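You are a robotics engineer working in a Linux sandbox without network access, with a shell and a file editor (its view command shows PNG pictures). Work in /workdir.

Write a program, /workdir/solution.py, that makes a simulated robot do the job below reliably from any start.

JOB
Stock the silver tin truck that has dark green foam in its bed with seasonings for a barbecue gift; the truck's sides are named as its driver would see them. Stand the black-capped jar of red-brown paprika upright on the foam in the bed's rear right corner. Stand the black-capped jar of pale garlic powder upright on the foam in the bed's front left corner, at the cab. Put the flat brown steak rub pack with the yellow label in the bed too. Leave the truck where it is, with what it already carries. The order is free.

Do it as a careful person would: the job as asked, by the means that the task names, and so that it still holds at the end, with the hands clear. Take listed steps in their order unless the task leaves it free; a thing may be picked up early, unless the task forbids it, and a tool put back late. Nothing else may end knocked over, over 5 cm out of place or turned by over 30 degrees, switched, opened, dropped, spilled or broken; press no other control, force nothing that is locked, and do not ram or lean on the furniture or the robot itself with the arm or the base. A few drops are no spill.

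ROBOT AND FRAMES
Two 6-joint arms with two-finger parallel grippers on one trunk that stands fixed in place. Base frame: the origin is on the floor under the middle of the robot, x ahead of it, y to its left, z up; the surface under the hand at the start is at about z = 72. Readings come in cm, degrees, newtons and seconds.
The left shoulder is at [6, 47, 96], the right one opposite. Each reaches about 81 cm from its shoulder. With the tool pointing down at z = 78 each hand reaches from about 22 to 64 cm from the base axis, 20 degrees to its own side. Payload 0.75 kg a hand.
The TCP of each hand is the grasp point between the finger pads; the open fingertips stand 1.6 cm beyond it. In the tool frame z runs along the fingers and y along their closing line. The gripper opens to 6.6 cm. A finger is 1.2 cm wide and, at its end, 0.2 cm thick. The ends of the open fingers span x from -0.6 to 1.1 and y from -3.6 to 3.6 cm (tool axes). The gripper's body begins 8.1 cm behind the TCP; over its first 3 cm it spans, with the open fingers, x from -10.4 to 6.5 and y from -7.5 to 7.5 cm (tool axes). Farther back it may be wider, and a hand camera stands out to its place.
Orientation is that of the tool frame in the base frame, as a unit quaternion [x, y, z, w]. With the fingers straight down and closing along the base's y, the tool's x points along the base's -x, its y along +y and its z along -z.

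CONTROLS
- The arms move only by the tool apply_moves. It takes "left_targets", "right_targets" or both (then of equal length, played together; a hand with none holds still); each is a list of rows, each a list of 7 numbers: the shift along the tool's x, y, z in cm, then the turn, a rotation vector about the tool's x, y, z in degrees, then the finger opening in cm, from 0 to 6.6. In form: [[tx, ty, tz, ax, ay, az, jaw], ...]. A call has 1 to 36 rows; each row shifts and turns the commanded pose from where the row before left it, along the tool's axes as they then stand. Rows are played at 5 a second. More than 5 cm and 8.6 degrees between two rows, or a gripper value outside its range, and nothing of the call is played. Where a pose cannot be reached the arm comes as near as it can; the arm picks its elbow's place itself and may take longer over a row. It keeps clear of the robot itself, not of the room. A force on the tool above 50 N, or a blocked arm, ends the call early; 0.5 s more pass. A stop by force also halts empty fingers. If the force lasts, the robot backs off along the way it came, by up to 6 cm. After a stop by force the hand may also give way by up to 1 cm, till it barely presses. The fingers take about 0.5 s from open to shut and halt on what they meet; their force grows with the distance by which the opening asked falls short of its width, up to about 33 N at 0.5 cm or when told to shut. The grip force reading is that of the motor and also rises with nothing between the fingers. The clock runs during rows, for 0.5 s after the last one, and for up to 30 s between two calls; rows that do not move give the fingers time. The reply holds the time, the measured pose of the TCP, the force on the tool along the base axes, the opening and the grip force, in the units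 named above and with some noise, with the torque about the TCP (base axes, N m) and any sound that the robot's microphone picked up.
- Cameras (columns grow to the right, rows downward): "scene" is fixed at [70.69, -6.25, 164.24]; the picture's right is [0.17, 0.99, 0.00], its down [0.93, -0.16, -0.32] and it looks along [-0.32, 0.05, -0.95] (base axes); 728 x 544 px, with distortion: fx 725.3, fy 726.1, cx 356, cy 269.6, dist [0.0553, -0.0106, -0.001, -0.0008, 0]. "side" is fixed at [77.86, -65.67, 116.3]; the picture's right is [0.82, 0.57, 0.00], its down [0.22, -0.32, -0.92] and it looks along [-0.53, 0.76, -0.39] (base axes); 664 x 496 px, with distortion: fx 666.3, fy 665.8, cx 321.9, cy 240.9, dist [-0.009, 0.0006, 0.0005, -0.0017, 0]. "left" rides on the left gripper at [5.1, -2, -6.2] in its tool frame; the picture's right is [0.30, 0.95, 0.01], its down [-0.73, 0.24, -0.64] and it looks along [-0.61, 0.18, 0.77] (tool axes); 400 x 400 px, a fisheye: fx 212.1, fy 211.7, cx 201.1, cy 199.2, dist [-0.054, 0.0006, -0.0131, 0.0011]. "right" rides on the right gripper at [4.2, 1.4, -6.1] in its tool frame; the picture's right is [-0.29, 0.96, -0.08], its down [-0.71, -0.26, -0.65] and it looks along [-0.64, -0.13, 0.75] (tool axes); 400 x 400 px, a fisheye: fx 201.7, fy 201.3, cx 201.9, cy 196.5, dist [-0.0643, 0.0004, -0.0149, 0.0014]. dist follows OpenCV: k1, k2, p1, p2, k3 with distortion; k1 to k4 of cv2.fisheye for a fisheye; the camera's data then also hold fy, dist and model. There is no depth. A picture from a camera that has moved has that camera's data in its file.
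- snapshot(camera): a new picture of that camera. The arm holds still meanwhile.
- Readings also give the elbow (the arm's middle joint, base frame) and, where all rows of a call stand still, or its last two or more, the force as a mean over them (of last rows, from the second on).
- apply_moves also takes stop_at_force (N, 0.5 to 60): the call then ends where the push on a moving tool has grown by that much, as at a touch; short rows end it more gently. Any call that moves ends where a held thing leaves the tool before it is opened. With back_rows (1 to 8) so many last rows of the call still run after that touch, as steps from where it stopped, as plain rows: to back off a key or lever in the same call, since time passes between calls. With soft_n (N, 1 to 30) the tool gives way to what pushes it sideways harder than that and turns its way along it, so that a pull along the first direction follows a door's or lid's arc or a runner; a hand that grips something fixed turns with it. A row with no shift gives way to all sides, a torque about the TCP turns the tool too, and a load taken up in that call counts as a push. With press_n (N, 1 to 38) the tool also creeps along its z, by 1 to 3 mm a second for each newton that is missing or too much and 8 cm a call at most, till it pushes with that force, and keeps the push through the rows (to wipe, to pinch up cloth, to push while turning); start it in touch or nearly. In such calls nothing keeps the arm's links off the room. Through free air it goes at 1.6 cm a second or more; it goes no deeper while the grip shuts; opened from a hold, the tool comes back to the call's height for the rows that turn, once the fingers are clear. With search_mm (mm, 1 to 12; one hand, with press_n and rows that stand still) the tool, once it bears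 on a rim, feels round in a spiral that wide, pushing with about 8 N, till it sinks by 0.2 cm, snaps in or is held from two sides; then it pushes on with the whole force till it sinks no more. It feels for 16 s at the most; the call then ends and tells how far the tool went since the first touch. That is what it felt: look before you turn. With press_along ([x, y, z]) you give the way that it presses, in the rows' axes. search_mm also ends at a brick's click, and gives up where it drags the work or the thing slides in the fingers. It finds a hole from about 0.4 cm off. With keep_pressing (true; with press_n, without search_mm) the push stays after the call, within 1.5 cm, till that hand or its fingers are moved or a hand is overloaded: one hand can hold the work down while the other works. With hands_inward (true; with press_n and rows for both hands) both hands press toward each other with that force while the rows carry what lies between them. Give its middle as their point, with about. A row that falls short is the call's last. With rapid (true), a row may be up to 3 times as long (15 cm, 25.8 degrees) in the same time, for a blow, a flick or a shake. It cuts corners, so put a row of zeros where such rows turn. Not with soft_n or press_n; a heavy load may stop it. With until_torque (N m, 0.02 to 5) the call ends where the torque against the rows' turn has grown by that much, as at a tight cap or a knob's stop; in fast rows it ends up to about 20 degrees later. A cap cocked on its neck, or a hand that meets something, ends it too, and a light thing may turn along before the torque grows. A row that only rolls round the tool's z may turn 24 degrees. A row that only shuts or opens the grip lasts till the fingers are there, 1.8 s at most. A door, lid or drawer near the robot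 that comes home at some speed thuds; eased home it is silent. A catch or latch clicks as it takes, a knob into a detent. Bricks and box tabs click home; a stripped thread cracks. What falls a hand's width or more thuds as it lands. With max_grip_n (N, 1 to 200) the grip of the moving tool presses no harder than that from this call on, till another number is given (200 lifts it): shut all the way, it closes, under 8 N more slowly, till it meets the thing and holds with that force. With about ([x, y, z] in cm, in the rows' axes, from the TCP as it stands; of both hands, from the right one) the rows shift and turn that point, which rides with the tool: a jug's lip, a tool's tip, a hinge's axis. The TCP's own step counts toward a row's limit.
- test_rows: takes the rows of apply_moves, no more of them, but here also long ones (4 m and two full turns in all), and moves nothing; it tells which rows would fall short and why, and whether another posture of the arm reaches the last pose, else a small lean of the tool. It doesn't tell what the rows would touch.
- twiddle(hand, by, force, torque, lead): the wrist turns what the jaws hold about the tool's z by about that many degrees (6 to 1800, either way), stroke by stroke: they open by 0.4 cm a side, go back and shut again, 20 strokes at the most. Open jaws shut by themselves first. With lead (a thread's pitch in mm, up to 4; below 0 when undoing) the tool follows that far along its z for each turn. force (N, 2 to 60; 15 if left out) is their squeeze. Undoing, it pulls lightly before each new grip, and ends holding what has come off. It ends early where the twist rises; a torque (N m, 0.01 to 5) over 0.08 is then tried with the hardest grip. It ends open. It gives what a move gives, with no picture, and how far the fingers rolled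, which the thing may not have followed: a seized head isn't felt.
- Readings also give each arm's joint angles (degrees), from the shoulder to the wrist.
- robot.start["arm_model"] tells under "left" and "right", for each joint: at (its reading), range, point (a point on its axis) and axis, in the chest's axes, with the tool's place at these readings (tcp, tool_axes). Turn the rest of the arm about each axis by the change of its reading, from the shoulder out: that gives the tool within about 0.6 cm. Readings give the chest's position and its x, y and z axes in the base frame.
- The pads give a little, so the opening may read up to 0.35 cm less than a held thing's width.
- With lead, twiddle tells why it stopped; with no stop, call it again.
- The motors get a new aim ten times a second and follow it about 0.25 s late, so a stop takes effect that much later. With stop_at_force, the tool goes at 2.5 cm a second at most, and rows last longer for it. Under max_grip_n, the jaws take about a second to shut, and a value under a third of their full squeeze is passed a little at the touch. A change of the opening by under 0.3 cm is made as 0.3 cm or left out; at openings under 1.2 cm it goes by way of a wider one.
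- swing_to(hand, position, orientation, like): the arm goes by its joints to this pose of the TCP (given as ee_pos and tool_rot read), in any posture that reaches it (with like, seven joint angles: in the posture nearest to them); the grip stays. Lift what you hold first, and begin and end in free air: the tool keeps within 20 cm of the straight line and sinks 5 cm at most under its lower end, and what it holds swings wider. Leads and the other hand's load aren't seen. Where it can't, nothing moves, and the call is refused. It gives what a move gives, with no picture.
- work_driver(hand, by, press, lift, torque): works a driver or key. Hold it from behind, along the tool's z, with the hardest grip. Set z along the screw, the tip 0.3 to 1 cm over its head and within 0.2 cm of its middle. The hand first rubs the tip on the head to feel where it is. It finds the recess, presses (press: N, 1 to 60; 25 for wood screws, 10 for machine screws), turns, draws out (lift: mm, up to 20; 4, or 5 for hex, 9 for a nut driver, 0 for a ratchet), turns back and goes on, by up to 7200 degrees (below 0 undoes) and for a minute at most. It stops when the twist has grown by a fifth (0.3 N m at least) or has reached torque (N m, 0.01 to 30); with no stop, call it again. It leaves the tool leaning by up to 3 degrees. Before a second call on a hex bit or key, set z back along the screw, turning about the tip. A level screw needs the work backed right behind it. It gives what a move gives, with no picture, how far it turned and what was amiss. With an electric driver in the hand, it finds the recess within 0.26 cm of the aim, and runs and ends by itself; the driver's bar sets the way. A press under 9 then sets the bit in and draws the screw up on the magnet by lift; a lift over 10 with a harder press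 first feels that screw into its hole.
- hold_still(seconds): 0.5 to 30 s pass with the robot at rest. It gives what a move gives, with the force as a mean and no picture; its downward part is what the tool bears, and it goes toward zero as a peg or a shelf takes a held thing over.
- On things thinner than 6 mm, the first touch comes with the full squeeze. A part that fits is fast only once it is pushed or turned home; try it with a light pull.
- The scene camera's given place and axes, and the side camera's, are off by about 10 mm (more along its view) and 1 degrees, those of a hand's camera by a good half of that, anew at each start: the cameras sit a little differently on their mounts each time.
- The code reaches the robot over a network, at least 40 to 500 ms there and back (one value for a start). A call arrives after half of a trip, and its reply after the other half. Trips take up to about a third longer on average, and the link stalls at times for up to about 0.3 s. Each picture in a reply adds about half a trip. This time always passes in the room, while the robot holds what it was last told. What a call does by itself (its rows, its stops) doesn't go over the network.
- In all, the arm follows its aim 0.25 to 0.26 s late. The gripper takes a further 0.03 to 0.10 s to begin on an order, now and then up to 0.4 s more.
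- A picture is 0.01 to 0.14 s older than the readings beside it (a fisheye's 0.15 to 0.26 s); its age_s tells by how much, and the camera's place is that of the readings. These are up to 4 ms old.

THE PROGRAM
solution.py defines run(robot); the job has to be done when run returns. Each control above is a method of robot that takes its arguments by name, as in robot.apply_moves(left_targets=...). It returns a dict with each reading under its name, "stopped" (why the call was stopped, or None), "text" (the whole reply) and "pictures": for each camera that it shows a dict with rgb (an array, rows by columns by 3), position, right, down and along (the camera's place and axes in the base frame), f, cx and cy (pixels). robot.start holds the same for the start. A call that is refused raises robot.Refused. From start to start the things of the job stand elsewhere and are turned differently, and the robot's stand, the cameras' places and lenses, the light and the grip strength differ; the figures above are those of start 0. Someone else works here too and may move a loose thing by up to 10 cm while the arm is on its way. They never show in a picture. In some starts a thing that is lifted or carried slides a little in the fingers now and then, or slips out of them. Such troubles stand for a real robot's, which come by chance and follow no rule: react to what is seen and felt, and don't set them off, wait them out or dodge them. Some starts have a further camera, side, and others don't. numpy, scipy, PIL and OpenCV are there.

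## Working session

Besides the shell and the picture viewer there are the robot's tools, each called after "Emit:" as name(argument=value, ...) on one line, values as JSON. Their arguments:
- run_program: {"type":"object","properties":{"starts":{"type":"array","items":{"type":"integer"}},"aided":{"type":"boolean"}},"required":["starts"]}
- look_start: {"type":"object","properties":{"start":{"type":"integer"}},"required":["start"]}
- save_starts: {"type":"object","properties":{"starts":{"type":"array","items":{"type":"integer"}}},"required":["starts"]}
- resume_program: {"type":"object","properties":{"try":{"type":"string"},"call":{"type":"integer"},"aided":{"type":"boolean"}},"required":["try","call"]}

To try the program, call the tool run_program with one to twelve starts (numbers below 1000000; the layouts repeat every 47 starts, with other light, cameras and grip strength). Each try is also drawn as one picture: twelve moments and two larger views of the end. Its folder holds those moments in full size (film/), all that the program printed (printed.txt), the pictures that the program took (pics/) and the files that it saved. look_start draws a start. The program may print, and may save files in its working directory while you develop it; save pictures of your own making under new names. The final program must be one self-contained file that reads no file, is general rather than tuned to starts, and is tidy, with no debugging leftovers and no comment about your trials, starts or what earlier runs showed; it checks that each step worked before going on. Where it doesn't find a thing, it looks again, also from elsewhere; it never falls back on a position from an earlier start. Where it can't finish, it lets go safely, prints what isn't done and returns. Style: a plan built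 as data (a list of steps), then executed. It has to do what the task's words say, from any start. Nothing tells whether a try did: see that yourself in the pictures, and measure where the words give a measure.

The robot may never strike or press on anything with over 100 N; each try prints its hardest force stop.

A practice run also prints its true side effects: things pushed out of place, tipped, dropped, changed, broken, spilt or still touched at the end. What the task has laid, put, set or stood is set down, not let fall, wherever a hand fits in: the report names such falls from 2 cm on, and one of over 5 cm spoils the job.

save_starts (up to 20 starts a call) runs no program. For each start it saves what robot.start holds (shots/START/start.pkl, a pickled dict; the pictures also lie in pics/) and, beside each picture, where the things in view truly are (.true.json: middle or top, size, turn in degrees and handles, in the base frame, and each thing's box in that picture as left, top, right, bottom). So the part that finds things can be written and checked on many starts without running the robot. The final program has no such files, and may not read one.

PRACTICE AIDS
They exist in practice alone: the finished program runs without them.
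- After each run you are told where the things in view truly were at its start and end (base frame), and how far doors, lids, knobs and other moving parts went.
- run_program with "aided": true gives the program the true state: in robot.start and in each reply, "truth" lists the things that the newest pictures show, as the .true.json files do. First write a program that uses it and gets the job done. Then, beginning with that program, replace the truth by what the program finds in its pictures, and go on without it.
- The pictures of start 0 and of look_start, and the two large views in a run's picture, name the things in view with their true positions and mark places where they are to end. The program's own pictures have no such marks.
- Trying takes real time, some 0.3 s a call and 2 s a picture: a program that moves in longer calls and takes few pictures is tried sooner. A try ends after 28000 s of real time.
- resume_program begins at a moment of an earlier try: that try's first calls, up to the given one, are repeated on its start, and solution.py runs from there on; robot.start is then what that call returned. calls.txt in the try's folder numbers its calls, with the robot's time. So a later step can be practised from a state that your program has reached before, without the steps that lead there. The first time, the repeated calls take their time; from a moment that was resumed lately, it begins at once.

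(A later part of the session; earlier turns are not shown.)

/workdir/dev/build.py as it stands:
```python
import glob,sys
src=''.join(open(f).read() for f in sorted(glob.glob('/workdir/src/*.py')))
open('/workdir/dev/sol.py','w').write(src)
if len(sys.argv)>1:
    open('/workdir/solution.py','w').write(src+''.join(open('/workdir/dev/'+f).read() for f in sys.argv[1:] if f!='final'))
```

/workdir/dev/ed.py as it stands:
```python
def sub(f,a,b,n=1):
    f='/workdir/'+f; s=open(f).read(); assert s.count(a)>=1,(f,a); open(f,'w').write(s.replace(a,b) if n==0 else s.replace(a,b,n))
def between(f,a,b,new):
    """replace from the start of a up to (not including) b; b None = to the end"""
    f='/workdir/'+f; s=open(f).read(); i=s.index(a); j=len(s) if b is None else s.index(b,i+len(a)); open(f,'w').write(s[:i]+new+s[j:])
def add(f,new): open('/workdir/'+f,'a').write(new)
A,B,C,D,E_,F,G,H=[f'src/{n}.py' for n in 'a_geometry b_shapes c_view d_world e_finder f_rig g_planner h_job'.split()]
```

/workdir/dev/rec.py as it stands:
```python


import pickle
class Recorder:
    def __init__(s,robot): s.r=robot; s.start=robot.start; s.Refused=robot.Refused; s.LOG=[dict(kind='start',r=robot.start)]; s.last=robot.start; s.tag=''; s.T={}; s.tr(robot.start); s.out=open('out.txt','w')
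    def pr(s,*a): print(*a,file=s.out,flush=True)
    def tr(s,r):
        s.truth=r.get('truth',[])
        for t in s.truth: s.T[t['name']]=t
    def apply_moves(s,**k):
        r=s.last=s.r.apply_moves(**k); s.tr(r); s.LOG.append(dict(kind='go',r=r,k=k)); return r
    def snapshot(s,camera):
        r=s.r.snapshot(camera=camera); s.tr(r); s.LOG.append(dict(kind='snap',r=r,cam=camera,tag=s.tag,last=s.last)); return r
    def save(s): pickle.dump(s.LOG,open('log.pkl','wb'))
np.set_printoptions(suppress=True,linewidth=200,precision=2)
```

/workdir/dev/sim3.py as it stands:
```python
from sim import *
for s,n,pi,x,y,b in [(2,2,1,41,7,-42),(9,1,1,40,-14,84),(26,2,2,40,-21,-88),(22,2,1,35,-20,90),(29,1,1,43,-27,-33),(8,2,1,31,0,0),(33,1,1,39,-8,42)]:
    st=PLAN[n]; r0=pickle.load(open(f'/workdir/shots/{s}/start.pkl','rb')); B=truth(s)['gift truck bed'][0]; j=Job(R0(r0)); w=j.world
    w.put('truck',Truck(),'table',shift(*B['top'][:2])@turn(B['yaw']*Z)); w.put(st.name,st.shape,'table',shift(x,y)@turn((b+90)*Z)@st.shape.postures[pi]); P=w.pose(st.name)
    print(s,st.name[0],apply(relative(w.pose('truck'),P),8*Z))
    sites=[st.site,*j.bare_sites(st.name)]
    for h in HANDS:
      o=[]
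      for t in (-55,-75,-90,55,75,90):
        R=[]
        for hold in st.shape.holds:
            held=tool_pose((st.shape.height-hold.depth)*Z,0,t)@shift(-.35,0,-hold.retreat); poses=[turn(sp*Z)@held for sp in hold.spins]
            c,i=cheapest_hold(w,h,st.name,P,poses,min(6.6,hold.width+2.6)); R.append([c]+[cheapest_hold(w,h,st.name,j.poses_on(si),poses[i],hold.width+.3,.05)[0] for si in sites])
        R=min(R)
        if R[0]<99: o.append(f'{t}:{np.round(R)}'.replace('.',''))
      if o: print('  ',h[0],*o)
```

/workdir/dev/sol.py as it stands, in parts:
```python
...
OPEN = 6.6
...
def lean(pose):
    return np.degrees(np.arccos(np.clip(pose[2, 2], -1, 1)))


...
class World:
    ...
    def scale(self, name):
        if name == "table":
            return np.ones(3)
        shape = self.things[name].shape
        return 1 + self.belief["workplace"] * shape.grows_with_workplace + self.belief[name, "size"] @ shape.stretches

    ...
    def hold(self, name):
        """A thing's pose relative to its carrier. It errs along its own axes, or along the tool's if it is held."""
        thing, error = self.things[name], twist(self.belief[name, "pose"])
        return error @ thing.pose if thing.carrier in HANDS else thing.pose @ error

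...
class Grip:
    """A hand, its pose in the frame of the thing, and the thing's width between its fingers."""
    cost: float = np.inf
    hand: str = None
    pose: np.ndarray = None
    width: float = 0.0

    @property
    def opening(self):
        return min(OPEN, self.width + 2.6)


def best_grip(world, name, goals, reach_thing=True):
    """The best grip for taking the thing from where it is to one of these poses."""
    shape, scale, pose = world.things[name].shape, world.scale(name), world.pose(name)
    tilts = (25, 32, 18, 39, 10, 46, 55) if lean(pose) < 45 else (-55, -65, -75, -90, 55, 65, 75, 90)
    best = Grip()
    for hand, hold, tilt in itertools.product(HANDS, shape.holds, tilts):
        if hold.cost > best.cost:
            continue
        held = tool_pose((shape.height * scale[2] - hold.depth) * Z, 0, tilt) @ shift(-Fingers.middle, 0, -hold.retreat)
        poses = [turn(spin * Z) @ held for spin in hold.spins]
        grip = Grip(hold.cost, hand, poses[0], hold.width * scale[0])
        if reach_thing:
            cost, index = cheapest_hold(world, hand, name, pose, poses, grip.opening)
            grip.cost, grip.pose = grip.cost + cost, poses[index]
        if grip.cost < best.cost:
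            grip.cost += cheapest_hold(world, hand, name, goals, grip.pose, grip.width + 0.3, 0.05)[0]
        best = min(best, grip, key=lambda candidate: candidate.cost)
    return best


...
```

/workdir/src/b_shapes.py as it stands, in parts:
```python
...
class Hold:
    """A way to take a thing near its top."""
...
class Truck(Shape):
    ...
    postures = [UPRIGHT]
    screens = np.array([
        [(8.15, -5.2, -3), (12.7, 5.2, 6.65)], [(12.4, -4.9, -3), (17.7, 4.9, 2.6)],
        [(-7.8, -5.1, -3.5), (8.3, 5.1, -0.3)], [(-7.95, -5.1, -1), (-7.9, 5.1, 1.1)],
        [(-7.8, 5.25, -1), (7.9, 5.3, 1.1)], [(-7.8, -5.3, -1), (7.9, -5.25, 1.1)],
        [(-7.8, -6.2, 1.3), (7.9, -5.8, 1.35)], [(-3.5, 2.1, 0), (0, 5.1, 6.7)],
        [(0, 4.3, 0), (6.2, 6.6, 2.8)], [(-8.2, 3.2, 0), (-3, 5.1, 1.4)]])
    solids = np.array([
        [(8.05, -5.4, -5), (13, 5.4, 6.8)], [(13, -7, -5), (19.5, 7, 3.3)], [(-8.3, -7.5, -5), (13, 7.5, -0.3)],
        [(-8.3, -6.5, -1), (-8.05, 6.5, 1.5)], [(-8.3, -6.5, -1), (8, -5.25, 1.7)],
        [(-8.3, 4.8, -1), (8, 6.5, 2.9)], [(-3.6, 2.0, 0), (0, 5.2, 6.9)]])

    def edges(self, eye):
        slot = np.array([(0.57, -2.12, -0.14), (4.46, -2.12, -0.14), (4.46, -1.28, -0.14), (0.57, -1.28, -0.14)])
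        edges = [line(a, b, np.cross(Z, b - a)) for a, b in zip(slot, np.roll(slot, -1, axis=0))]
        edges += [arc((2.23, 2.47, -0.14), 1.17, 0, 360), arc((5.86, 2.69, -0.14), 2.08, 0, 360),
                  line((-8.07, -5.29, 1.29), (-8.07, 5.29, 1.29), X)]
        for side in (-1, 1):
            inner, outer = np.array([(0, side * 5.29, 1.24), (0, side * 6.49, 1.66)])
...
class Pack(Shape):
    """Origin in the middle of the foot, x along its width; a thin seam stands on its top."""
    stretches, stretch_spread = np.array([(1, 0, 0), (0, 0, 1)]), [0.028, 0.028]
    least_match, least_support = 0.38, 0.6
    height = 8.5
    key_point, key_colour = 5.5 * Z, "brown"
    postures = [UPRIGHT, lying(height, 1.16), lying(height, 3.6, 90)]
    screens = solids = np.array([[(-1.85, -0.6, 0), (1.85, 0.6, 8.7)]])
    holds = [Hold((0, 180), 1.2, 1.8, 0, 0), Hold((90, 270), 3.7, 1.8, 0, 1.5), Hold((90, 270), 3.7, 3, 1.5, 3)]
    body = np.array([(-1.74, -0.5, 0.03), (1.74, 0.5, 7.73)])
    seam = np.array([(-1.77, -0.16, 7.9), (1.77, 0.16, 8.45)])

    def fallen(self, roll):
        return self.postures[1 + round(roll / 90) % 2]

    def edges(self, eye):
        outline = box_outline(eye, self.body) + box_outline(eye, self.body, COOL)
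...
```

View /workdir/view/a.png

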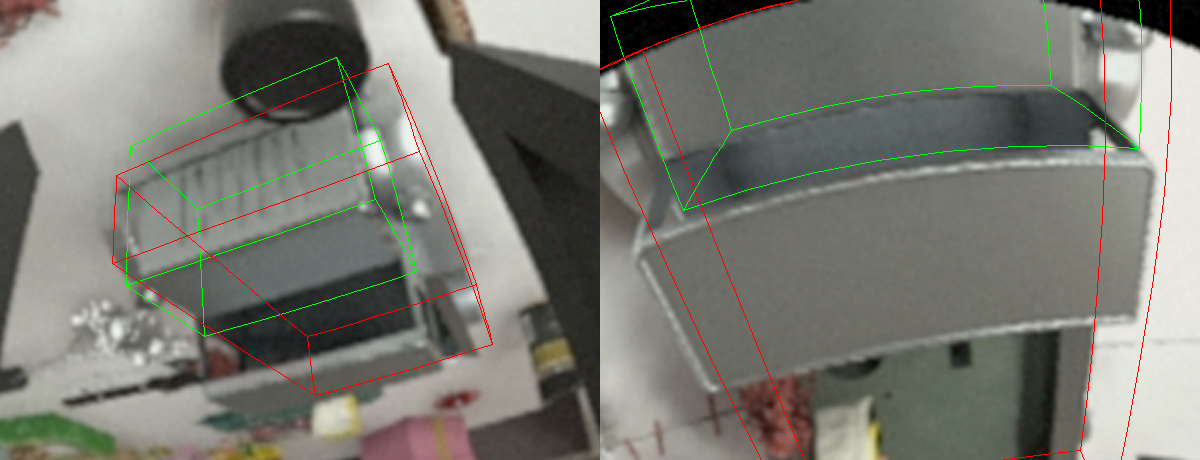

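```bash
cd /workdir && cat > /tmp/e5.py <<'E'
import sys; sys.path.insert(0,'/workdir/dev')
from ed import *
sub(B,'''[(13, -7, -5), (19.5, 7, 3.3)], [(-8.3, -7.5, -5), (13, 7.5, -0.3)],
        [(-8.3, -6.5, -1), (-8.05, 6.5, 1.5)], [(-8.3, -6.5, -1), (8, -5.25, 1.7)],
        [(-8.3, 4.8''','''[(13, -5.4, -5), (19.2, 5.4, 3)], [(12, -7.5, -5), (18.5, 7.5, 2)],
        [(-8.3, -7.5, -5), (13, 7.5, -0.3)], [(-8.3, -6.5, -1), (-8.05, 6.5, 1.5)], [(-8.3, -6.5, -1), (8, -5.25, 1.7)],
        [(-8.3, 4.8''')
sub(B,'Hold((90, 270), 3.7, 3, 1.5, 3)]','Hold((90, 270), 3.7, 2, 1.45, 2),\n             Hold((90, 270), 3.7, 2, 1.8, 3)]')
between(G,'    width: float = 0.0\n','\n\ndef best_grip','    width: float = 0.0\n    opening: float = OPEN\n')
sub(G,'the thing, and the thing\'s width between its fingers."""','the thing, and its opening on the thing and before that."""')
sub(G,'''    tilts = (25, 32, 18, 39, 10, 46, 55) if lean(pose) < 45 else (-55, -65, -75, -90, 55, 65, 75, 90)
''','''    if lean(pose) < 45:
        tilts, slack = (25, 32, 18, 39, 10, 46, 55), 2.6
    else:
        tilts, slack = (-55, -65, -75, -90, 55, 65, 75, 90), 1.6
''')
sub(G,'''        grip = Grip(hold.cost, hand, poses[0], hold.width * scale[0])
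''','''        width = hold.width * scale[0]
        grip = Grip(hold.cost, hand, poses[0], width, min(OPEN, width + slack))
''')
E
python3 /tmp/e5.py; python3 dev/build.py rec.py hook.py; cd dev; sed -i 's/hold.width+2.6/hold.width+1.6/' sim3.py; OMP_NUM_THREADS=1 python3 sim3.py; OMP_NUM_THREADS=1 python3 sim.py 0.02 29 0
```

```text
2 s [ 1.86 -8.88 -3.97]
9 p [ 18.58 -10.74  -2.55]
26 s [ 21.52 -11.08  -2.75]
   r -55:[4 1 1 3] -90:[ 3  7 inf  3] 55:[ 3  1  1 inf] 90:[ 4  4 12  3]
22 s [ 18.05 -12.48  -3.97]
   r -75:[ 3 inf inf  1] -90:[ 4 inf inf  2] 75:[2 3 7 1] 90:[ 3  4 inf  1]
29 p [21.61 -9.65 -2.55]
8 s [  6.25 -12.34  -3.97]
   l -90:[ 1  3 inf  1]
   r -90:[ 1 inf inf  1]
33 p [ 16.2  -11.72  -2.55]
29 gL25:0 gR25:2 pR39:1 sR25:0 gap0.12 el37 b28  
0 gL18:0 gR32:2 pR46:2 sR32:0 gap-0.22 el33 b29  ('garlic jar', ['put_down', 'stock', 'advance'], array([61., -9., 86.]))
```

Emit:
run_program(starts=[123,100,104,116,119,120,125,114,122,109])

```text
start 123: the program ran to its end; ended at 533 s after 209 calls; force stops 0; side effects: none; picture: runs/015_start123/film.png
truly, at the start (base frame, cm): paprika jar middle [41.9, -25.3, 78.4], turned 4.0 degrees; truck bed's rear right corner top [56.3, -3.1, 78.2], turned -97.0 degrees; garlic jar middle [40.7, 30.0, 78.4], turned -100.0 degrees; truck bed's front left corner top [60.0, -14.8, 78.0], turned -97.0 degrees; steak rub pack middle [44.6, -9.9, 78.2], turned 171.0 degrees; gift truck bed top [58.1, -8.6, 78.5], turned -97.0 degrees; jar cap middle [41.9, -25.3, 82.5], turned 4.0 degrees; jar cap middle [40.7, 30.0, 82.4], turned -100.0 degrees; gift truck rear right wheel middle [52.0, -3.4, 76.4], turned to -0.0 degrees (shut 0.0, open 360.0); gift truck front right wheel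 middle [49.6, -22.6, 76.4], turned to -0.0 degrees (shut 0.0, open 360.0); tin gift truck middle [57.4, -14.0, 80.2], turned -97.0 degrees; lemon candy bar middle [62.0, -6.4, 81.0], turned -3.0 degrees; floral foam block middle [58.1, -8.6, 77.0], turned -97.0 degrees; cocoa candy bar middle [61.8, -8.2, 81.0], turned 4.0 degrees; paper shred tuft middle [63.0, -3.6, 79.0]; paper shred tuft middle [63.1, -12.3, 80.6]
truly, at the end (base frame, cm): paprika jar middle [56.6, -2.6, 82.7], turned 57.0 degrees; truck bed's rear right corner top [56.6, -2.9, 78.2], turned -98.0 degrees; garlic jar middle [60.2, -14.6, 82.5], turned 145.0 degrees; truck bed's front left corner top [60.2, -14.7, 78.0], turned -98.0 degrees; steak rub pack middle [55.8, -10.5, 82.8], turned -158.0 degrees; gift truck bed top [58.3, -8.6, 78.5], turned -98.0 degrees; mint candy bar middle [47.8, -41.8, 74.5], turned -44.0 degrees; wooden heart middle [46.8, -53.4, 74.2], turned -123.0 degrees; wooden heart middle [53.9, -50.4, 74.2], turned -136.0 degrees; stick-on gift bow middle [58.9, 46.9, 74.9], turned -114.0 degrees; paper shred tuft middle [54.0, -32.1, 74.8]; cherry candy bar middle [60.0, -40.1, 74.5], turned -124.0 degrees; glue gun switch middle [61.5, -66.6, 83.3], slid to 0.0 (shut 0.0, open 0.9); hot glue stick middle [67.7, -47.2, 79.4], turned 161.0 degrees; hot glue stick middle [63.1, -66.0, 82.2], turned 48.0 degrees; gift truck front right wheel middle [49.7, -22.4, 76.4], turned to -5.6 degrees (shut 0.0, open 360.0)
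truly, parts that move: gift truck rear right wheel turns from 0 (shut) to 360 (open) degrees: -0 at the start, -8.2 to -0 on the way, -5.7 at the end; gift truck front right wheel turns from 0 (shut) to 360 (open) degrees: -0 at the start, -5.8 to 3.2 on the way, -5.6 at the end; glue gun switch slides from 0 (shut) to 9 (open) mm: 0 at the start, 0 to 0 on the way, 0 at the end; gift truck rear left wheel turns from 0 (shut) to 360 (open) degrees: -0 at the start, -13.3 to 0.1 on the way, -10.4 at the end; gift truck front left wheel turns from 0 (shut) to 360 (open) degrees: -0 at the start, -5.8 to 7.2 on the way, 3.3 at the end

start 100: the program did not end by itself; ended at 238 s after 83 calls; force stops 0; side effects: none; picture: runs/015_start100/film.png
truly, at the start (base frame, cm): paprika jar middle [45.0, -20.6, 78.1], turned 146.0 degrees; truck bed's rear right corner top [45.0, 16.9, 78.2], turned -85.0 degrees; garlic jar middle [36.4, 28.2, 78.4], turned -83.0 degrees; truck bed's front left corner top [51.0, 6.2, 78.0], turned -85.0 degrees; steak rub pack middle [35.5, -18.6, 78.2], turned -32.0 degrees; gift truck bed top [47.9, 11.9, 78.5], turned -85.0 degrees; jar cap middle [45.0, -20.6, 81.8], turned 146.0 degrees; jar cap middle [36.4, 28.2, 82.4], turned -83.0 degrees; gift truck front right wheel middle [42.4, -3.6, 76.4], turned to 0.0 degrees (shut 0.0, open 360.0); tin gift truck middle [48.3, 6.5, 80.3], turned -85.0 degrees; gift truck rear right wheel middle [40.8, 15.7, 76.4], turned to 0.0 degrees (shut 0.0, open 360.0); lemon candy bar middle [51.3, 14.8, 81.0], turned 175.0 degrees; cocoa candy bar middle [51.4, 13.1, 81.0], turned 175.0 degrees; paper shred tuft middle [54.4, -19.9, 74.8]; floral foam block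 middle [47.9, 11.9, 77.0], turned -85.0 degrees; paper shred tuft middle [51.7, 17.8, 79.0]
truly, at the end (base frame, cm): paprika jar middle [45.0, -20.6, 78.1], turned 146.0 degrees; truck bed's rear right corner top [45.0, 16.9, 78.2], turned -85.0 degrees; garlic jar middle [36.4, 28.2, 78.4], turned -83.0 degrees; truck bed's front left corner top [51.0, 6.2, 78.0], turned -85.0 degrees; steak rub pack middle [35.5, -18.6, 78.2], turned -32.0 degrees; gift truck bed top [47.9, 11.9, 78.5], turned -85.0 degrees; jar cap middle [45.0, -20.6, 81.8], turned 146.0 degrees; mint candy bar middle [49.2, -29.6, 74.5], turned -89.0 degrees; paper shred tuft middle [54.4, -19.9, 74.8]; gift truck front right wheel middle [42.4, -3.6, 76.4], turned to 0.0 degrees (shut 0.0, open 360.0); cherry candy bar middle [59.0, -29.1, 74.5], turned -73.0 degrees; wooden heart middle [50.7, -39.0, 74.2], turned -105.0 degrees; tin gift truck middle [48.3, 6.5, 80.3], turned -85.0 degrees; jar cap middle [36.4, 28.2, 82.4], turned -83.0 degrees; gift truck front left wheel middle [55.8, -2.4, 76.4], turned to 0.0 degrees (shut 0.0, open 360.0); hot glue stick middle [65.4, -33.5, 79.4], turned 146.0 degrees
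truly, parts that move: gift truck front right wheel turns from 0 (shut) to 360 (open) degrees: 0 at the start, 0 to 0 on the way, 0 at the end; gift truck rear right wheel turns from 0 (shut) to 360 (open) degrees: 0 at the start, 0 to 0 on the way, 0 at the end; gift truck front left wheel turns from 0 (shut) to 360 (open) degrees: 0 at the start, 0 to 0 on the way, 0 at the end; gift truck rear left wheel turns from 0 (shut) to 360 (open) degrees: 0 at the start, 0 to 0 on the way, 0 at the end

start 104: the program ran to its end; ended at 489 s after 174 calls; force stops 0; side effects: none; picture: runs/015_start104/film.png
truly, at the start (base frame, cm): paprika jar middle [42.9, -13.3, 76.6], turned 91.0 degrees; truck bed's rear right corner top [46.2, 16.1, 76.6], turned -86.0 degrees; garlic jar middle [34.5, 31.5, 76.8], turned 120.0 degrees; truck bed's front left corner top [52.1, 5.3, 76.4], turned -86.0 degrees; steak rub pack middle [32.8, -12.3, 76.5], turned -75.0 degrees; gift truck bed top [49.0, 11.0, 76.9], turned -86.0 degrees; jar cap middle [34.5, 31.5, 80.8], turned 120.0 degrees; jar cap middle [42.9, -13.3, 80.5], turned 91.0 degrees; gift truck front right wheel middle [43.3, -4.3, 74.7], turned to 0.0 degrees (shut 0.0, open 360.0); lemon candy bar middle [52.5, 13.9, 79.4], turned 9.0 degrees; gift truck rear right wheel middle [42.0, 15.0, 74.7], turned to 0.0 degrees (shut 0.0, open 360.0); tin gift truck middle [49.4, 5.6, 78.6], turned -86.0 degrees; paper shred tuft middle [53.0, 16.9, 77.3]; cocoa candy bar middle [52.6, 12.1, 79.4], turned 9.0 degrees; floral foam block middle [49.0, 11.0, 75.4], turned -86.0 degrees; paper shred tuft middle [52.6, 8.5, 77.5]
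truly, at the end (base frame, cm): paprika jar middle [46.5, 15.9, 80.9], turned -164.0 degrees; truck bed's rear right corner top [46.3, 15.8, 76.6], turned -86.0 degrees; garlic jar middle [52.2, 4.9, 80.9], turned 124.0 degrees; truck bed's front left corner top [52.2, 5.0, 76.4], turned -86.0 degrees; steak rub pack middle [46.9, 8.0, 81.1], turned -15.0 degrees; gift truck bed top [49.0, 10.7, 76.9], turned -86.0 degrees; wooden heart middle [51.6, -43.6, 72.5], turned -72.0 degrees; stick-on gift bow middle [52.8, 57.3, 73.3], turned -78.0 degrees; jar cap middle [46.4, 16.0, 84.8], turned -164.0 degrees; mint candy bar middle [54.5, -29.2, 72.9], turned -103.0 degrees; wooden heart middle [59.3, -35.9, 72.5], turned -127.0 degrees; hot glue stick middle [69.6, -52.8, 80.6], turned 59.0 degrees; box lid middle [54.7, 72.1, 81.1], turned -57.0 degrees; hot glue gun middle [67.4, -54.1, 77.4], turned 32.0 degrees; nougat multipack middle [64.8, 40.3, 73.1], turned 3.0 degrees; glue gun board middle [64.1, -56.3, 72.4], turned -86.0 degrees
truly, parts that move: gift truck front right wheel turns from 0 (shut) to 360 (open) degrees: 0 at the start, 0 to 10 on the way, 5.6 at the end; gift truck rear right wheel turns from 0 (shut) to 360 (open) degrees: 0 at the start, 0 to 5.7 on the way, 5.5 at the end; gift truck front left wheel turns from 0 (shut) to 360 (open) degrees: 0 at the start, 0 to 10.1 on the way, 5.7 at the end; gift truck rear left wheel turns from 0 (shut) to 360 (open) degrees: 0 at the start, 0 to 10 on the way, 5.7 at the end; glue gun trigger turns from 0 (shut) to 26 (open) degrees: -0 at the start, -0 to -0 on the way, -0 at the end

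start 116: the program ran to its end; ended at 507 s after 194 calls; force stops 0; side effects: none; picture: runs/015_start116/film.png
truly, at the start (base frame, cm): paprika jar middle [44.9, -30.4, 75.1], turned -177.0 degrees; truck bed's rear right corner top [47.4, 5.7, 74.9], turned -96.0 degrees; garlic jar middle [43.5, 14.3, 75.0], turned 120.0 degrees; truck bed's front left corner top [51.3, -5.5, 74.7], turned -96.0 degrees; steak rub pack middle [38.3, -23.0, 75.0], turned 178.0 degrees; gift truck bed top [49.3, 0.4, 75.1], turned -96.0 degrees; jar cap middle [43.5, 14.3, 78.9], turned 120.0 degrees; gift truck rear right wheel middle [43.3, 5.3, 73.1], turned to 0.0 degrees (shut 0.0, open 360.0); jar cap middle [44.9, -30.4, 79.0], turned -177.0 degrees; lemon candy bar middle [53.0, 2.6, 77.6], turned -2.0 degrees; cocoa candy bar middle [52.8, 0.9, 77.6], turned -2.0 degrees; floral foam block middle [49.3, 0.4, 73.7], turned -96.0 degrees; paper shred tuft middle [54.0, 5.4, 75.6]; paper shred tuft middle [52.2, -2.5, 75.8]; gift truck front right wheel middle [41.4, -13.2, 73.1], turned to 0.0 degrees (shut 0.0, open 360.0); tin gift truck middle [48.7, -4.8, 76.8], turned -96.0 degrees
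truly, at the end (base frame, cm): paprika jar middle [47.6, 6.0, 79.2], turned 165.0 degrees; truck bed's rear right corner top [47.5, 5.6, 74.9], turned -96.0 degrees; garlic jar middle [51.4, -5.5, 79.0], turned 16.0 degrees; steak rub pack middle [47.1, -1.7, 79.5], turned -155.0 degrees; gift truck bed top [49.3, 0.3, 75.1], turned -96.0 degrees; wooden heart middle [40.1, -45.5, 71.0], turned -63.0 degrees; mint candy bar middle [45.8, -39.1, 71.3], turned -69.0 degrees; glue gun switch middle [57.1, -64.0, 79.8], slid to 0.0 (shut 0.0, open 0.8); wooden heart middle [51.1, -51.6, 71.0], turned -99.0 degrees; cherry candy bar middle [55.4, -42.8, 71.3], turned -132.0 degrees; hot glue stick middle [58.6, -63.4, 78.7], turned 49.0 degrees; hot glue stick middle [63.7, -46.9, 76.0], turned 164.0 degrees; paper shred tuft middle [49.9, -30.7, 71.6]; hot glue stick middle [64.8, -48.9, 76.0], turned -106.0 degrees; hot glue gun middle [56.4, -64.3, 75.6], turned 22.0 degrees; hot glue stick middle [65.6, -45.8, 76.0], turned 74.0 degrees
truly, parts that move: gift truck rear right wheel turns from 0 (shut) to 360 (open) degrees: 0 at the start, -0.3 to 5 on the way, -0.3 at the end; gift truck front right wheel turns from 0 (shut) to 360 (open) degrees: 0 at the start, 0 to 6 on the way, 1.2 at the end; glue gun switch slides from 0 (shut) to 8 (open) mm: 0 at the start, 0 to 0 on the way, 0 at the end; gift truck rear left wheel turns from 0 (shut) to 360 (open) degrees: 0 at the start, 0 to 6.8 on the way, 0.3 at the end; gift truck front left wheel turns from 0 (shut) to 360 (open) degrees: 0 at the start, 0 to 6.7 on the way, 6.7 at the end

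start 119: the program ran to its end; ended at 516 s after 181 calls; force stops 0; side effects: none; picture: runs/015_start119/film.png
truly, at the start (base frame, cm): paprika jar middle [43.5, -21.7, 77.4], turned -135.0 degrees; truck bed's rear right corner top [48.8, 7.9, 77.3], turned -96.0 degrees; garlic jar middle [41.8, 22.6, 77.5], turned 61.0 degrees; truck bed's front left corner top [52.7, -3.9, 77.1], turned -96.0 degrees; steak rub pack middle [33.8, -20.5, 77.2], turned 160.0 degrees; gift truck bed top [50.6, 2.3, 77.6], turned -96.0 degrees; jar cap middle [43.5, -21.7, 81.3], turned -135.0 degrees; jar cap middle [41.8, 22.6, 81.5], turned 61.0 degrees; gift truck front right wheel middle [42.3, -11.9, 75.5], turned to 0.0 degrees (shut 0.0, open 360.0); gift truck rear right wheel middle [44.4, 7.5, 75.5], turned to 0.0 degrees (shut 0.0, open 360.0); tin gift truck middle [50.1, -3.1, 79.4], turned -96.0 degrees; lemon candy bar middle [54.6, 4.6, 80.2], turned -42.0 degrees; cocoa candy bar middle [54.4, 2.8, 80.2], turned -27.0 degrees; floral foam block middle [50.6, 2.3, 76.1], turned -96.0 degrees; paper shred tuft middle [54.0, -0.8, 78.2]; paper shred tuft middle [55.6, 7.3, 78.1]
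truly, at the end (base frame, cm): paprika jar middle [48.8, 8.8, 81.7], turned -169.0 degrees; truck bed's rear right corner top [48.8, 8.1, 77.3], turned -96.0 degrees; garlic jar middle [52.8, -3.6, 81.7], turned -17.0 degrees; truck bed's front left corner top [52.7, -3.6, 77.1], turned -96.0 degrees; steak rub pack middle [48.2, 0.6, 81.9], turned -156.0 degrees; gift truck bed top [50.7, 2.6, 77.6], turned -96.0 degrees; mint candy bar middle [44.3, -41.5, 73.5], turned -56.0 degrees; wooden heart middle [42.9, -52.2, 73.2], turned -80.0 degrees; wooden heart middle [52.6, -50.3, 73.2], turned -94.0 degrees; hot glue stick middle [61.5, -45.9, 78.5], turned 180.0 degrees; glue gun switch middle [58.2, -65.4, 82.5], slid to 0.0 (shut 0.0, open 0.9); hot glue stick middle [63.2, -44.3, 78.5], turned 91.0 degrees; hot glue stick middle [63.3, -47.6, 78.5], turned -89.0 degrees; cherry candy bar middle [55.6, -38.5, 73.5], turned -57.0 degrees; paper shred tuft middle [51.0, -30.4, 73.9]; hot glue stick middle [59.8, -64.8, 81.4], turned 48.0 degrees
truly, parts that move: gift truck front right wheel turns from 0 (shut) to 360 (open) degrees: 0 at the start, -5.7 to 8.9 on the way, -5.7 at the end; gift truck rear right wheel turns from 0 (shut) to 360 (open) degrees: 0 at the start, -5.5 to 5.7 on the way, -5.5 at the end; gift truck front left wheel turns from 0 (shut) to 360 (open) degrees: 0 at the start, -5.6 to 8.9 on the way, -5.6 at the end; glue gun switch slides from 0 (shut) to 9 (open) mm: 0 at the start, 0 to 0 on the way, 0 at the end; gift truck rear left wheel turns from 0 (shut) to 360 (open) degrees: 0 at the start, -6 to 8.6 on the way, -6 at the end

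start 120: the program ran to its end; ended at 490 s after 190 calls; force stops 0; side effects: none; picture: runs/015_start120/film.png
truly, at the start (base frame, cm): paprika jar middle [44.0, -29.7, 77.3], turned -177.0 degrees; truck bed's rear right corner top [51.6, 1.1, 77.4], turned -96.0 degrees; garlic jar middle [47.5, 12.6, 77.6], turned -71.0 degrees; truck bed's front left corner top [55.5, -10.7, 77.2], turned -96.0 degrees; steak rub pack middle [38.0, -23.6, 77.7], turned -42.0 degrees; gift truck bed top [53.4, -4.5, 77.7], turned -96.0 degrees; jar cap middle [44.0, -29.7, 81.1], turned -177.0 degrees; jar cap middle [47.5, 12.6, 81.6], turned -71.0 degrees; gift truck rear right wheel middle [47.2, 0.7, 75.5], turned to 0.0 degrees (shut 0.0, open 360.0); gift truck front right wheel middle [45.0, -18.7, 75.5], turned to 0.0 degrees (shut 0.0, open 360.0); lemon candy bar middle [57.4, -2.2, 80.2], turned -71.0 degrees; cocoa candy bar middle [57.2, -4.0, 80.2], turned -71.0 degrees; floral foam block middle [53.4, -4.5, 76.2], turned -96.0 degrees; tin gift truck middle [52.8, -9.9, 79.5], turned -96.0 degrees; paper shred tuft middle [58.4, 0.6, 78.2]; paper shred tuft middle [53.7, -37.2, 74.0]
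truly, at the end (base frame, cm): paprika jar middle [51.9, 1.3, 81.7], turned 159.0 degrees; truck bed's rear right corner top [51.9, 1.1, 77.4], turned -97.0 degrees; garlic jar middle [55.7, -10.7, 81.7], turned -119.0 degrees; truck bed's front left corner top [55.7, -10.7, 77.2], turned -97.0 degrees; steak rub pack middle [51.1, -6.5, 82.3], turned 25.0 degrees; gift truck bed top [53.7, -4.6, 77.7], turned -97.0 degrees; mint candy bar middle [47.5, -47.8, 73.7], turned -148.0 degrees; paper shred tuft middle [53.7, -37.2, 74.0]; wooden heart middle [49.7, -59.6, 73.3], turned -89.0 degrees; cherry candy bar middle [58.4, -47.1, 73.7], turned -91.0 degrees; wooden heart middle [55.3, -54.7, 73.3], turned -137.0 degrees; hot glue stick middle [60.7, -59.4, 78.6], turned 142.0 degrees; stick-on gift bow middle [59.3, 46.0, 74.0], turned -40.0 degrees; hot glue stick middle [60.9, -61.8, 78.6], turned -129.0 degrees; hot glue stick middle [63.1, -59.2, 78.6], turned 51.0 degrees; hot glue stick middle [63.4, -61.5, 78.6], turned -38.0 degrees
truly, parts that move: gift truck rear right wheel turns from 0 (shut) to 360 (open) degrees: 0 at the start, 0 to 5.6 on the way, 3.6 at the end; gift truck front right wheel turns from 0 (shut) to 360 (open) degrees: 0 at the start, 0 to 5.6 on the way, 2.4 at the end; gift truck rear left wheel turns from 0 (shut) to 360 (open) degrees: 0 at the start, 0 to 6.1 on the way, 5.9 at the end; gift truck front left wheel turns from 0 (shut) to 360 (open) degrees: 0 at the start, 0 to 5.8 on the way, 5.8 at the end

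start 125: the program ran to its end; ended at 2219 s after 603 calls; force stops 0; side effects: none; picture: runs/015_start125/film.png
truly, at the start (base frame, cm): paprika jar middle [48.5, -21.8, 75.5], turned 35.0 degrees; truck bed's rear right corner top [46.3, 7.9, 75.6], turned -93.0 degrees; garlic jar middle [42.6, 18.5, 75.8], turned -169.0 degrees; truck bed's front left corner top [50.7, -3.1, 75.4], turned -93.0 degrees; steak rub pack middle [36.5, 0.9, 75.7], turned -14.0 degrees; gift truck bed top [48.4, 2.7, 75.9], turned -93.0 degrees; jar cap middle [42.6, 18.5, 79.7], turned -169.0 degrees; jar cap middle [48.5, -21.8, 79.1], turned 35.0 degrees; gift truck front right wheel middle [41.1, -11.4, 73.9], turned to 0.0 degrees (shut 0.0, open 360.0); gift truck rear right wheel middle [42.2, 7.3, 73.9], turned to 0.0 degrees (shut 0.0, open 360.0); tin gift truck middle [48.1, -2.5, 77.6], turned -93.0 degrees; lemon candy bar middle [52.1, 5.1, 78.4], turned 3.0 degrees; paper shred tuft middle [53.0, 7.8, 76.4]; cocoa candy bar middle [52.0, 3.3, 78.4], turned 6.0 degrees; floral foam block middle [48.4, 2.7, 74.5], turned -93.0 degrees; paper shred tuft middle [51.8, -0.2, 76.5]
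truly, at the end (base frame, cm): paprika jar middle [46.6, 8.4, 79.7], turned -4.0 degrees; truck bed's rear right corner top [46.4, 8.1, 75.6], turned -93.0 degrees; garlic jar middle [50.8, -3.0, 79.8], turned 104.0 degrees; truck bed's front left corner top [50.8, -3.0, 75.4], turned -93.0 degrees; steak rub pack middle [46.3, 0.7, 80.2], turned -33.0 degrees; gift truck bed top [48.4, 2.9, 75.9], turned -93.0 degrees; mint candy bar middle [44.5, -39.2, 72.1], turned -136.0 degrees; wooden heart middle [42.7, -53.4, 71.7], turned -70.0 degrees; stick-on gift bow middle [49.2, 43.8, 72.4], turned -121.0 degrees; glue gun switch middle [59.1, -61.6, 80.6], slid to 0.0 (shut 0.0, open 0.8); wooden heart middle [52.9, -50.3, 71.7], turned -67.0 degrees; hot glue stick middle [61.4, -43.0, 76.8], turned -169.0 degrees; hot glue stick middle [60.6, -60.9, 79.5], turned 52.0 degrees; hot glue stick middle [62.6, -41.1, 76.8], turned 102.0 degrees; hot glue stick middle [63.3, -44.3, 76.8], turned -78.0 degrees; cherry candy bar middle [55.1, -36.8, 72.1], turned -67.0 degrees
truly, parts that move: gift truck front right wheel turns from 0 (shut) to 360 (open) degrees: 0 at the start, -5.6 to 0 on the way, -5.6 at the end; gift truck rear right wheel turns from 0 (shut) to 360 (open) degrees: 0 at the start, -6.1 to 0 on the way, -5.7 at the end; glue gun switch slides from 0 (shut) to 8 (open) mm: 0 at the start, 0 to 0 on the way, 0 at the end; gift truck rear left wheel turns from 0 (shut) to 360 (open) degrees: 0 at the start, -5.5 to 0 on the way, -5.5 at the end; gift truck front left wheel turns from 0 (shut) to 360 (open) degrees: 0 at the start, -4.4 to 0 on the way, -4.4 at the end; glue gun trigger turns from 0 (shut) to 26 (open) degrees: -0 at the start, -0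 to -0 on the way, -0 at the end
Setback: the steak rub pack is no longer where it was.
Setback: the garlic jar is no longer where it was.
Setback: the garlic jar was not found.
Setback: the garlic jar was not found.
Setback: the garlic jar was not found.
Setback: the garlic jar was not found.
Setback: the garlic jar was not found.
Setback: the garlic jar was not found.
Setback: the garlic jar was not found.
Not done: the garlic jar is not in its place.

start 114: the program ran to its end; ended at 701 s after 253 calls; force stops 0; side effects: none; picture: runs/015_start114/film.png
truly, at the start (base frame, cm): paprika jar middle [49.7, -25.7, 74.5], turned 6.0 degrees; truck bed's rear right corner top [48.3, 2.9, 74.1], turned -89.0 degrees; garlic jar middle [41.5, 14.0, 74.2], turned 64.0 degrees; truck bed's front left corner top [53.5, -7.7, 73.9], turned -89.0 degrees; steak rub pack middle [31.1, -20.6, 74.1], turned 158.0 degrees; gift truck bed top [50.8, -2.1, 74.3], turned -89.0 degrees; jar cap middle [49.7, -25.7, 78.6], turned 6.0 degrees; jar cap middle [41.5, 14.0, 78.1], turned 64.0 degrees; gift truck front right wheel middle [44.7, -16.7, 72.3], turned to -0.0 degrees (shut 0.0, open 360.0); tin gift truck middle [50.9, -7.3, 76.1], turned -89.0 degrees; paper shred tuft middle [52.0, -32.2, 70.8]; gift truck front left wheel middle [57.6, -16.4, 72.3], turned to -0.0 degrees (shut 0.0, open 360.0); paper shred tuft middle [56.1, -4.9, 76.4]; gift truck rear right wheel middle [44.2, 2.0, 72.3], turned to -0.0 degrees (shut 0.0, open 360.0); mint candy bar middle [46.8, -42.9, 70.5], turned -98.0 degrees; lemon candy bar middle [54.2, 0.6, 76.8], turned -20.0 degrees
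truly, at the end (base frame, cm): paprika jar middle [48.3, 2.4, 78.7], turned -22.0 degrees; truck bed's rear right corner top [48.3, 2.2, 74.0], turned -88.0 degrees; garlic jar middle [53.6, -8.4, 78.2], turned -123.0 degrees; steak rub pack middle [48.7, -5.1, 78.6], turned -149.0 degrees; gift truck bed top [50.8, -2.8, 74.3], turned -89.0 degrees; box lid middle [54.3, 59.0, 78.8], turned -91.0 degrees; wooden heart middle [44.3, -50.5, 70.1], turned -120.0 degrees; mint candy bar middle [46.8, -42.9, 70.5], turned -98.0 degrees; wooden heart middle [51.9, -50.3, 70.1], turned -103.0 degrees; glue gun switch middle [60.5, -65.3, 79.0], slid to 0.0 (shut 0.0, open 0.8); paper shred tuft middle [52.0, -32.2, 70.8]; hot glue stick middle [62.0, -64.7, 78.0], turned 50.0 degrees; hot glue stick middle [65.0, -52.9, 75.2], turned -178.0 degrees; hot glue stick middle [66.5, -51.3, 75.2], turned 92.0 degrees; hot glue stick middle [66.7, -54.5, 75.2], turned -88.0 degrees; hot glue gun middle [59.7, -65.6, 74.8], turned 24.0 degrees
truly, parts that move: gift truck front right wheel turns from 0 (shut) to 360 (open) degrees: -0 at the start, -10.6 to 39.6 on the way, 16.9 at the end; gift truck front left wheel turns from 0 (shut) to 360 (open) degrees: -0 at the start, -10.6 to 39.5 on the way, 16.8 at the end; gift truck rear right wheel turns from 0 (shut) to 360 (open) degrees: -0 at the start, -0 to 39.4 on the way, 16.7 at the end; glue gun switch slides from 0 (shut) to 8 (open) mm: 0 at the start, 0 to 0 on the way, 0 at the end; gift truck rear left wheel turns from 0 (shut) to 360 (open) degrees: -0 at the start, -10.6 to 39.3 on the way, 16.6 at the end; glue gun trigger turns from 0 (shut) to 26 (open) degrees: -0 at the start, -0 to -0 on the way, -0 at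 the end

start 122: the program ran to its end; ended at 1309 s after 425 calls; force stops 0; side effects: none; picture: runs/015_start122/film.png
truly, at the start (base frame, cm): paprika jar middle [40.4, -29.7, 78.6], turned -64.0 degrees; truck bed's rear right corner top [47.7, 1.6, 78.6], turned -93.0 degrees; garlic jar middle [39.4, 25.2, 78.8], turned -21.0 degrees; truck bed's front left corner top [52.3, -9.8, 78.4], turned -93.0 degrees; steak rub pack middle [23.4, -15.0, 78.6], turned 143.0 degrees; gift truck bed top [49.9, -3.8, 78.9], turned -93.0 degrees; jar cap middle [40.4, -29.7, 82.4], turned -64.0 degrees; jar cap middle [39.4, 25.2, 82.8], turned -21.0 degrees; gift truck rear right wheel middle [43.4, 1.0, 76.7], turned to -0.0 degrees (shut 0.0, open 360.0); lemon candy bar middle [53.7, -1.3, 81.4], turned -8.0 degrees; cocoa candy bar middle [53.6, -3.1, 81.4], turned -8.0 degrees; floral foam block middle [49.9, -3.8, 77.4], turned -93.0 degrees; paper shred tuft middle [54.4, 1.5, 79.3]; paper shred tuft middle [55.2, -7.2, 81.0]; gift truck front right wheel middle [42.4, -18.4, 76.7], turned to -0.0 degrees (shut 0.0, open 360.0); gift truck rear left wheel middle [56.8, 0.3, 76.7], turned to -0.0 degrees (shut 0.0, open 360.0)
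truly, at the end (base frame, cm): paprika jar middle [47.9, 1.7, 82.9], turned 12.0 degrees; truck bed's rear right corner top [47.8, 1.5, 78.6], turned -93.0 degrees; garlic jar middle [52.3, -9.9, 82.9], turned -121.0 degrees; truck bed's front left corner top [52.3, -10.0, 78.4], turned -93.0 degrees; steak rub pack middle [47.6, -6.3, 83.3], turned 26.0 degrees; gift truck bed top [50.0, -4.0, 78.9], turned -93.0 degrees; mint candy bar middle [41.1, -40.0, 74.8], turned -67.0 degrees; hot glue stick middle [54.3, -55.2, 79.8], turned 173.0 degrees; hot glue stick middle [56.1, -53.8, 79.8], turned 84.0 degrees; wooden heart middle [47.4, -51.4, 74.5], turned -100.0 degrees; wooden heart middle [42.9, -56.4, 74.5], turned -60.0 degrees; hot glue stick middle [55.8, -57.1, 79.8], turned -96.0 degrees; hot glue stick middle [57.6, -55.7, 79.8], turned -7.0 degrees; cherry candy bar middle [53.7, -45.7, 74.8], turned -44.0 degrees; paper shred tuft middle [48.9, -32.7, 75.2]; glue stick glass middle [55.9, -55.4, 77.1], turned -117.0 degrees
truly, parts that move: gift truck rear right wheel turns from 0 (shut) to 360 (open) degrees: -0 at the start, -5.7 to 3.2 on the way, -2.4 at the end; gift truck front right wheel turns from 0 (shut) to 360 (open) degrees: -0 at the start, -5.7 to 4.8 on the way, -0.8 at the end; gift truck rear left wheel turns from 0 (shut) to 360 (open) degrees: -0 at the start, -6.2 to -0 on the way, -5.5 at the end; glue gun switch slides from 0 (shut) to 9 (open) mm: 0 at the start, 0 to 0 on the way, 0 at the end
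Setback: the steak rub pack is no longer where it was put.
Setback: the steak rub pack is no longer where it was put.

start 109: the program did not end by itself; ended at 207 s after 72 calls; force stops 0; side effects: none; picture: runs/015_start109/film.png
truly, at the start (base frame, cm): paprika jar middle [43.2, -15.9, 77.5], turned 80.0 degrees; truck bed's rear right corner top [45.3, 16.6, 77.1], turned -87.0 degrees; garlic jar middle [37.8, 35.5, 77.3], turned -10.0 degrees; truck bed's front left corner top [50.9, 5.7, 76.9], turned -87.0 degrees; steak rub pack middle [35.8, -13.7, 77.1], turned 58.0 degrees; gift truck bed top [47.9, 11.4, 77.4], turned -87.0 degrees; jar cap middle [37.8, 35.5, 81.3], turned -10.0 degrees; jar cap middle [43.2, -15.9, 81.6], turned 80.0 degrees; gift truck front right wheel middle [41.9, -3.7, 75.3], turned to 0.0 degrees (shut 0.0, open 360.0); lemon candy bar middle [51.5, 14.3, 79.9], turned 43.0 degrees; gift truck rear right wheel middle [41.1, 15.5, 75.3], turned to 0.0 degrees (shut 0.0, open 360.0); tin gift truck middle [48.2, 6.1, 79.2], turned -87.0 degrees; paper shred tuft middle [52.0, 17.1, 77.9]; cocoa candy bar middle [51.5, 12.5, 79.9], turned 45.0 degrees; floral foam block middle [47.9, 11.4, 75.9], turned -87.0 degrees; gift truck rear left wheel middle [54.4, 16.1, 75.3], turned to 0.0 degrees (shut 0.0, open 360.0)
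truly, at the end (base frame, cm): paprika jar middle [43.2, -15.9, 77.5], turned 80.0 degrees; truck bed's rear right corner top [45.3, 16.6, 77.1], turned -87.0 degrees; garlic jar middle [37.8, 35.5, 77.3], turned -10.0 degrees; truck bed's front left corner top [50.9, 5.7, 76.9], turned -87.0 degrees; steak rub pack middle [35.8, -13.7, 77.1], turned 58.0 degrees; gift truck bed top [47.9, 11.4, 77.4], turned -87.0 degrees; jar cap middle [37.8, 35.5, 81.3], turned -10.0 degrees; gift truck rear right wheel middle [41.1, 15.5, 75.3], turned to 0.0 degrees (shut 0.0, open 360.0); paper shred tuft middle [52.0, 17.1, 77.9]; nougat multipack middle [64.3, 40.3, 73.6], turned 2.0 degrees; lemon candy bar middle [51.5, 14.3, 79.9], turned 43.0 degrees; wooden heart middle [48.3, -46.0, 73.1], turned -20.0 degrees; gift truck rear left wheel middle [54.4, 16.1, 75.3], turned to 0.0 degrees (shut 0.0, open 360.0); cocoa candy bar middle [51.5, 12.5, 79.9], turned 45.0 degrees; foil heart bag middle [68.0, 46.5, 73.9], turned 2.0 degrees; floral foam block middle [47.9, 11.4, 75.9], turned -87.0 degrees
truly, parts that move: gift truck front right wheel turns from 0 (shut) to 360 (open) degrees: 0 at the start, 0 to 0 on the way, 0 at the end; gift truck rear right wheel turns from 0 (shut) to 360 (open) degrees: 0 at the start, 0 to 0 on the way, 0 at the end; gift truck rear left wheel turns from 0 (shut) to 360 (open) degrees: 0 at the start, 0 to 0 on the way, 0 at the end; gift truck front left wheel turns from 0 (shut) to 360 (open) degrees: 0 at the start, 0 to 0 on the way, 0 at the end; glue gun switch slides from 0 (shut) to 9 (open) mm: 0 at the start, 0 to 0 on the way, 0 at the end
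```

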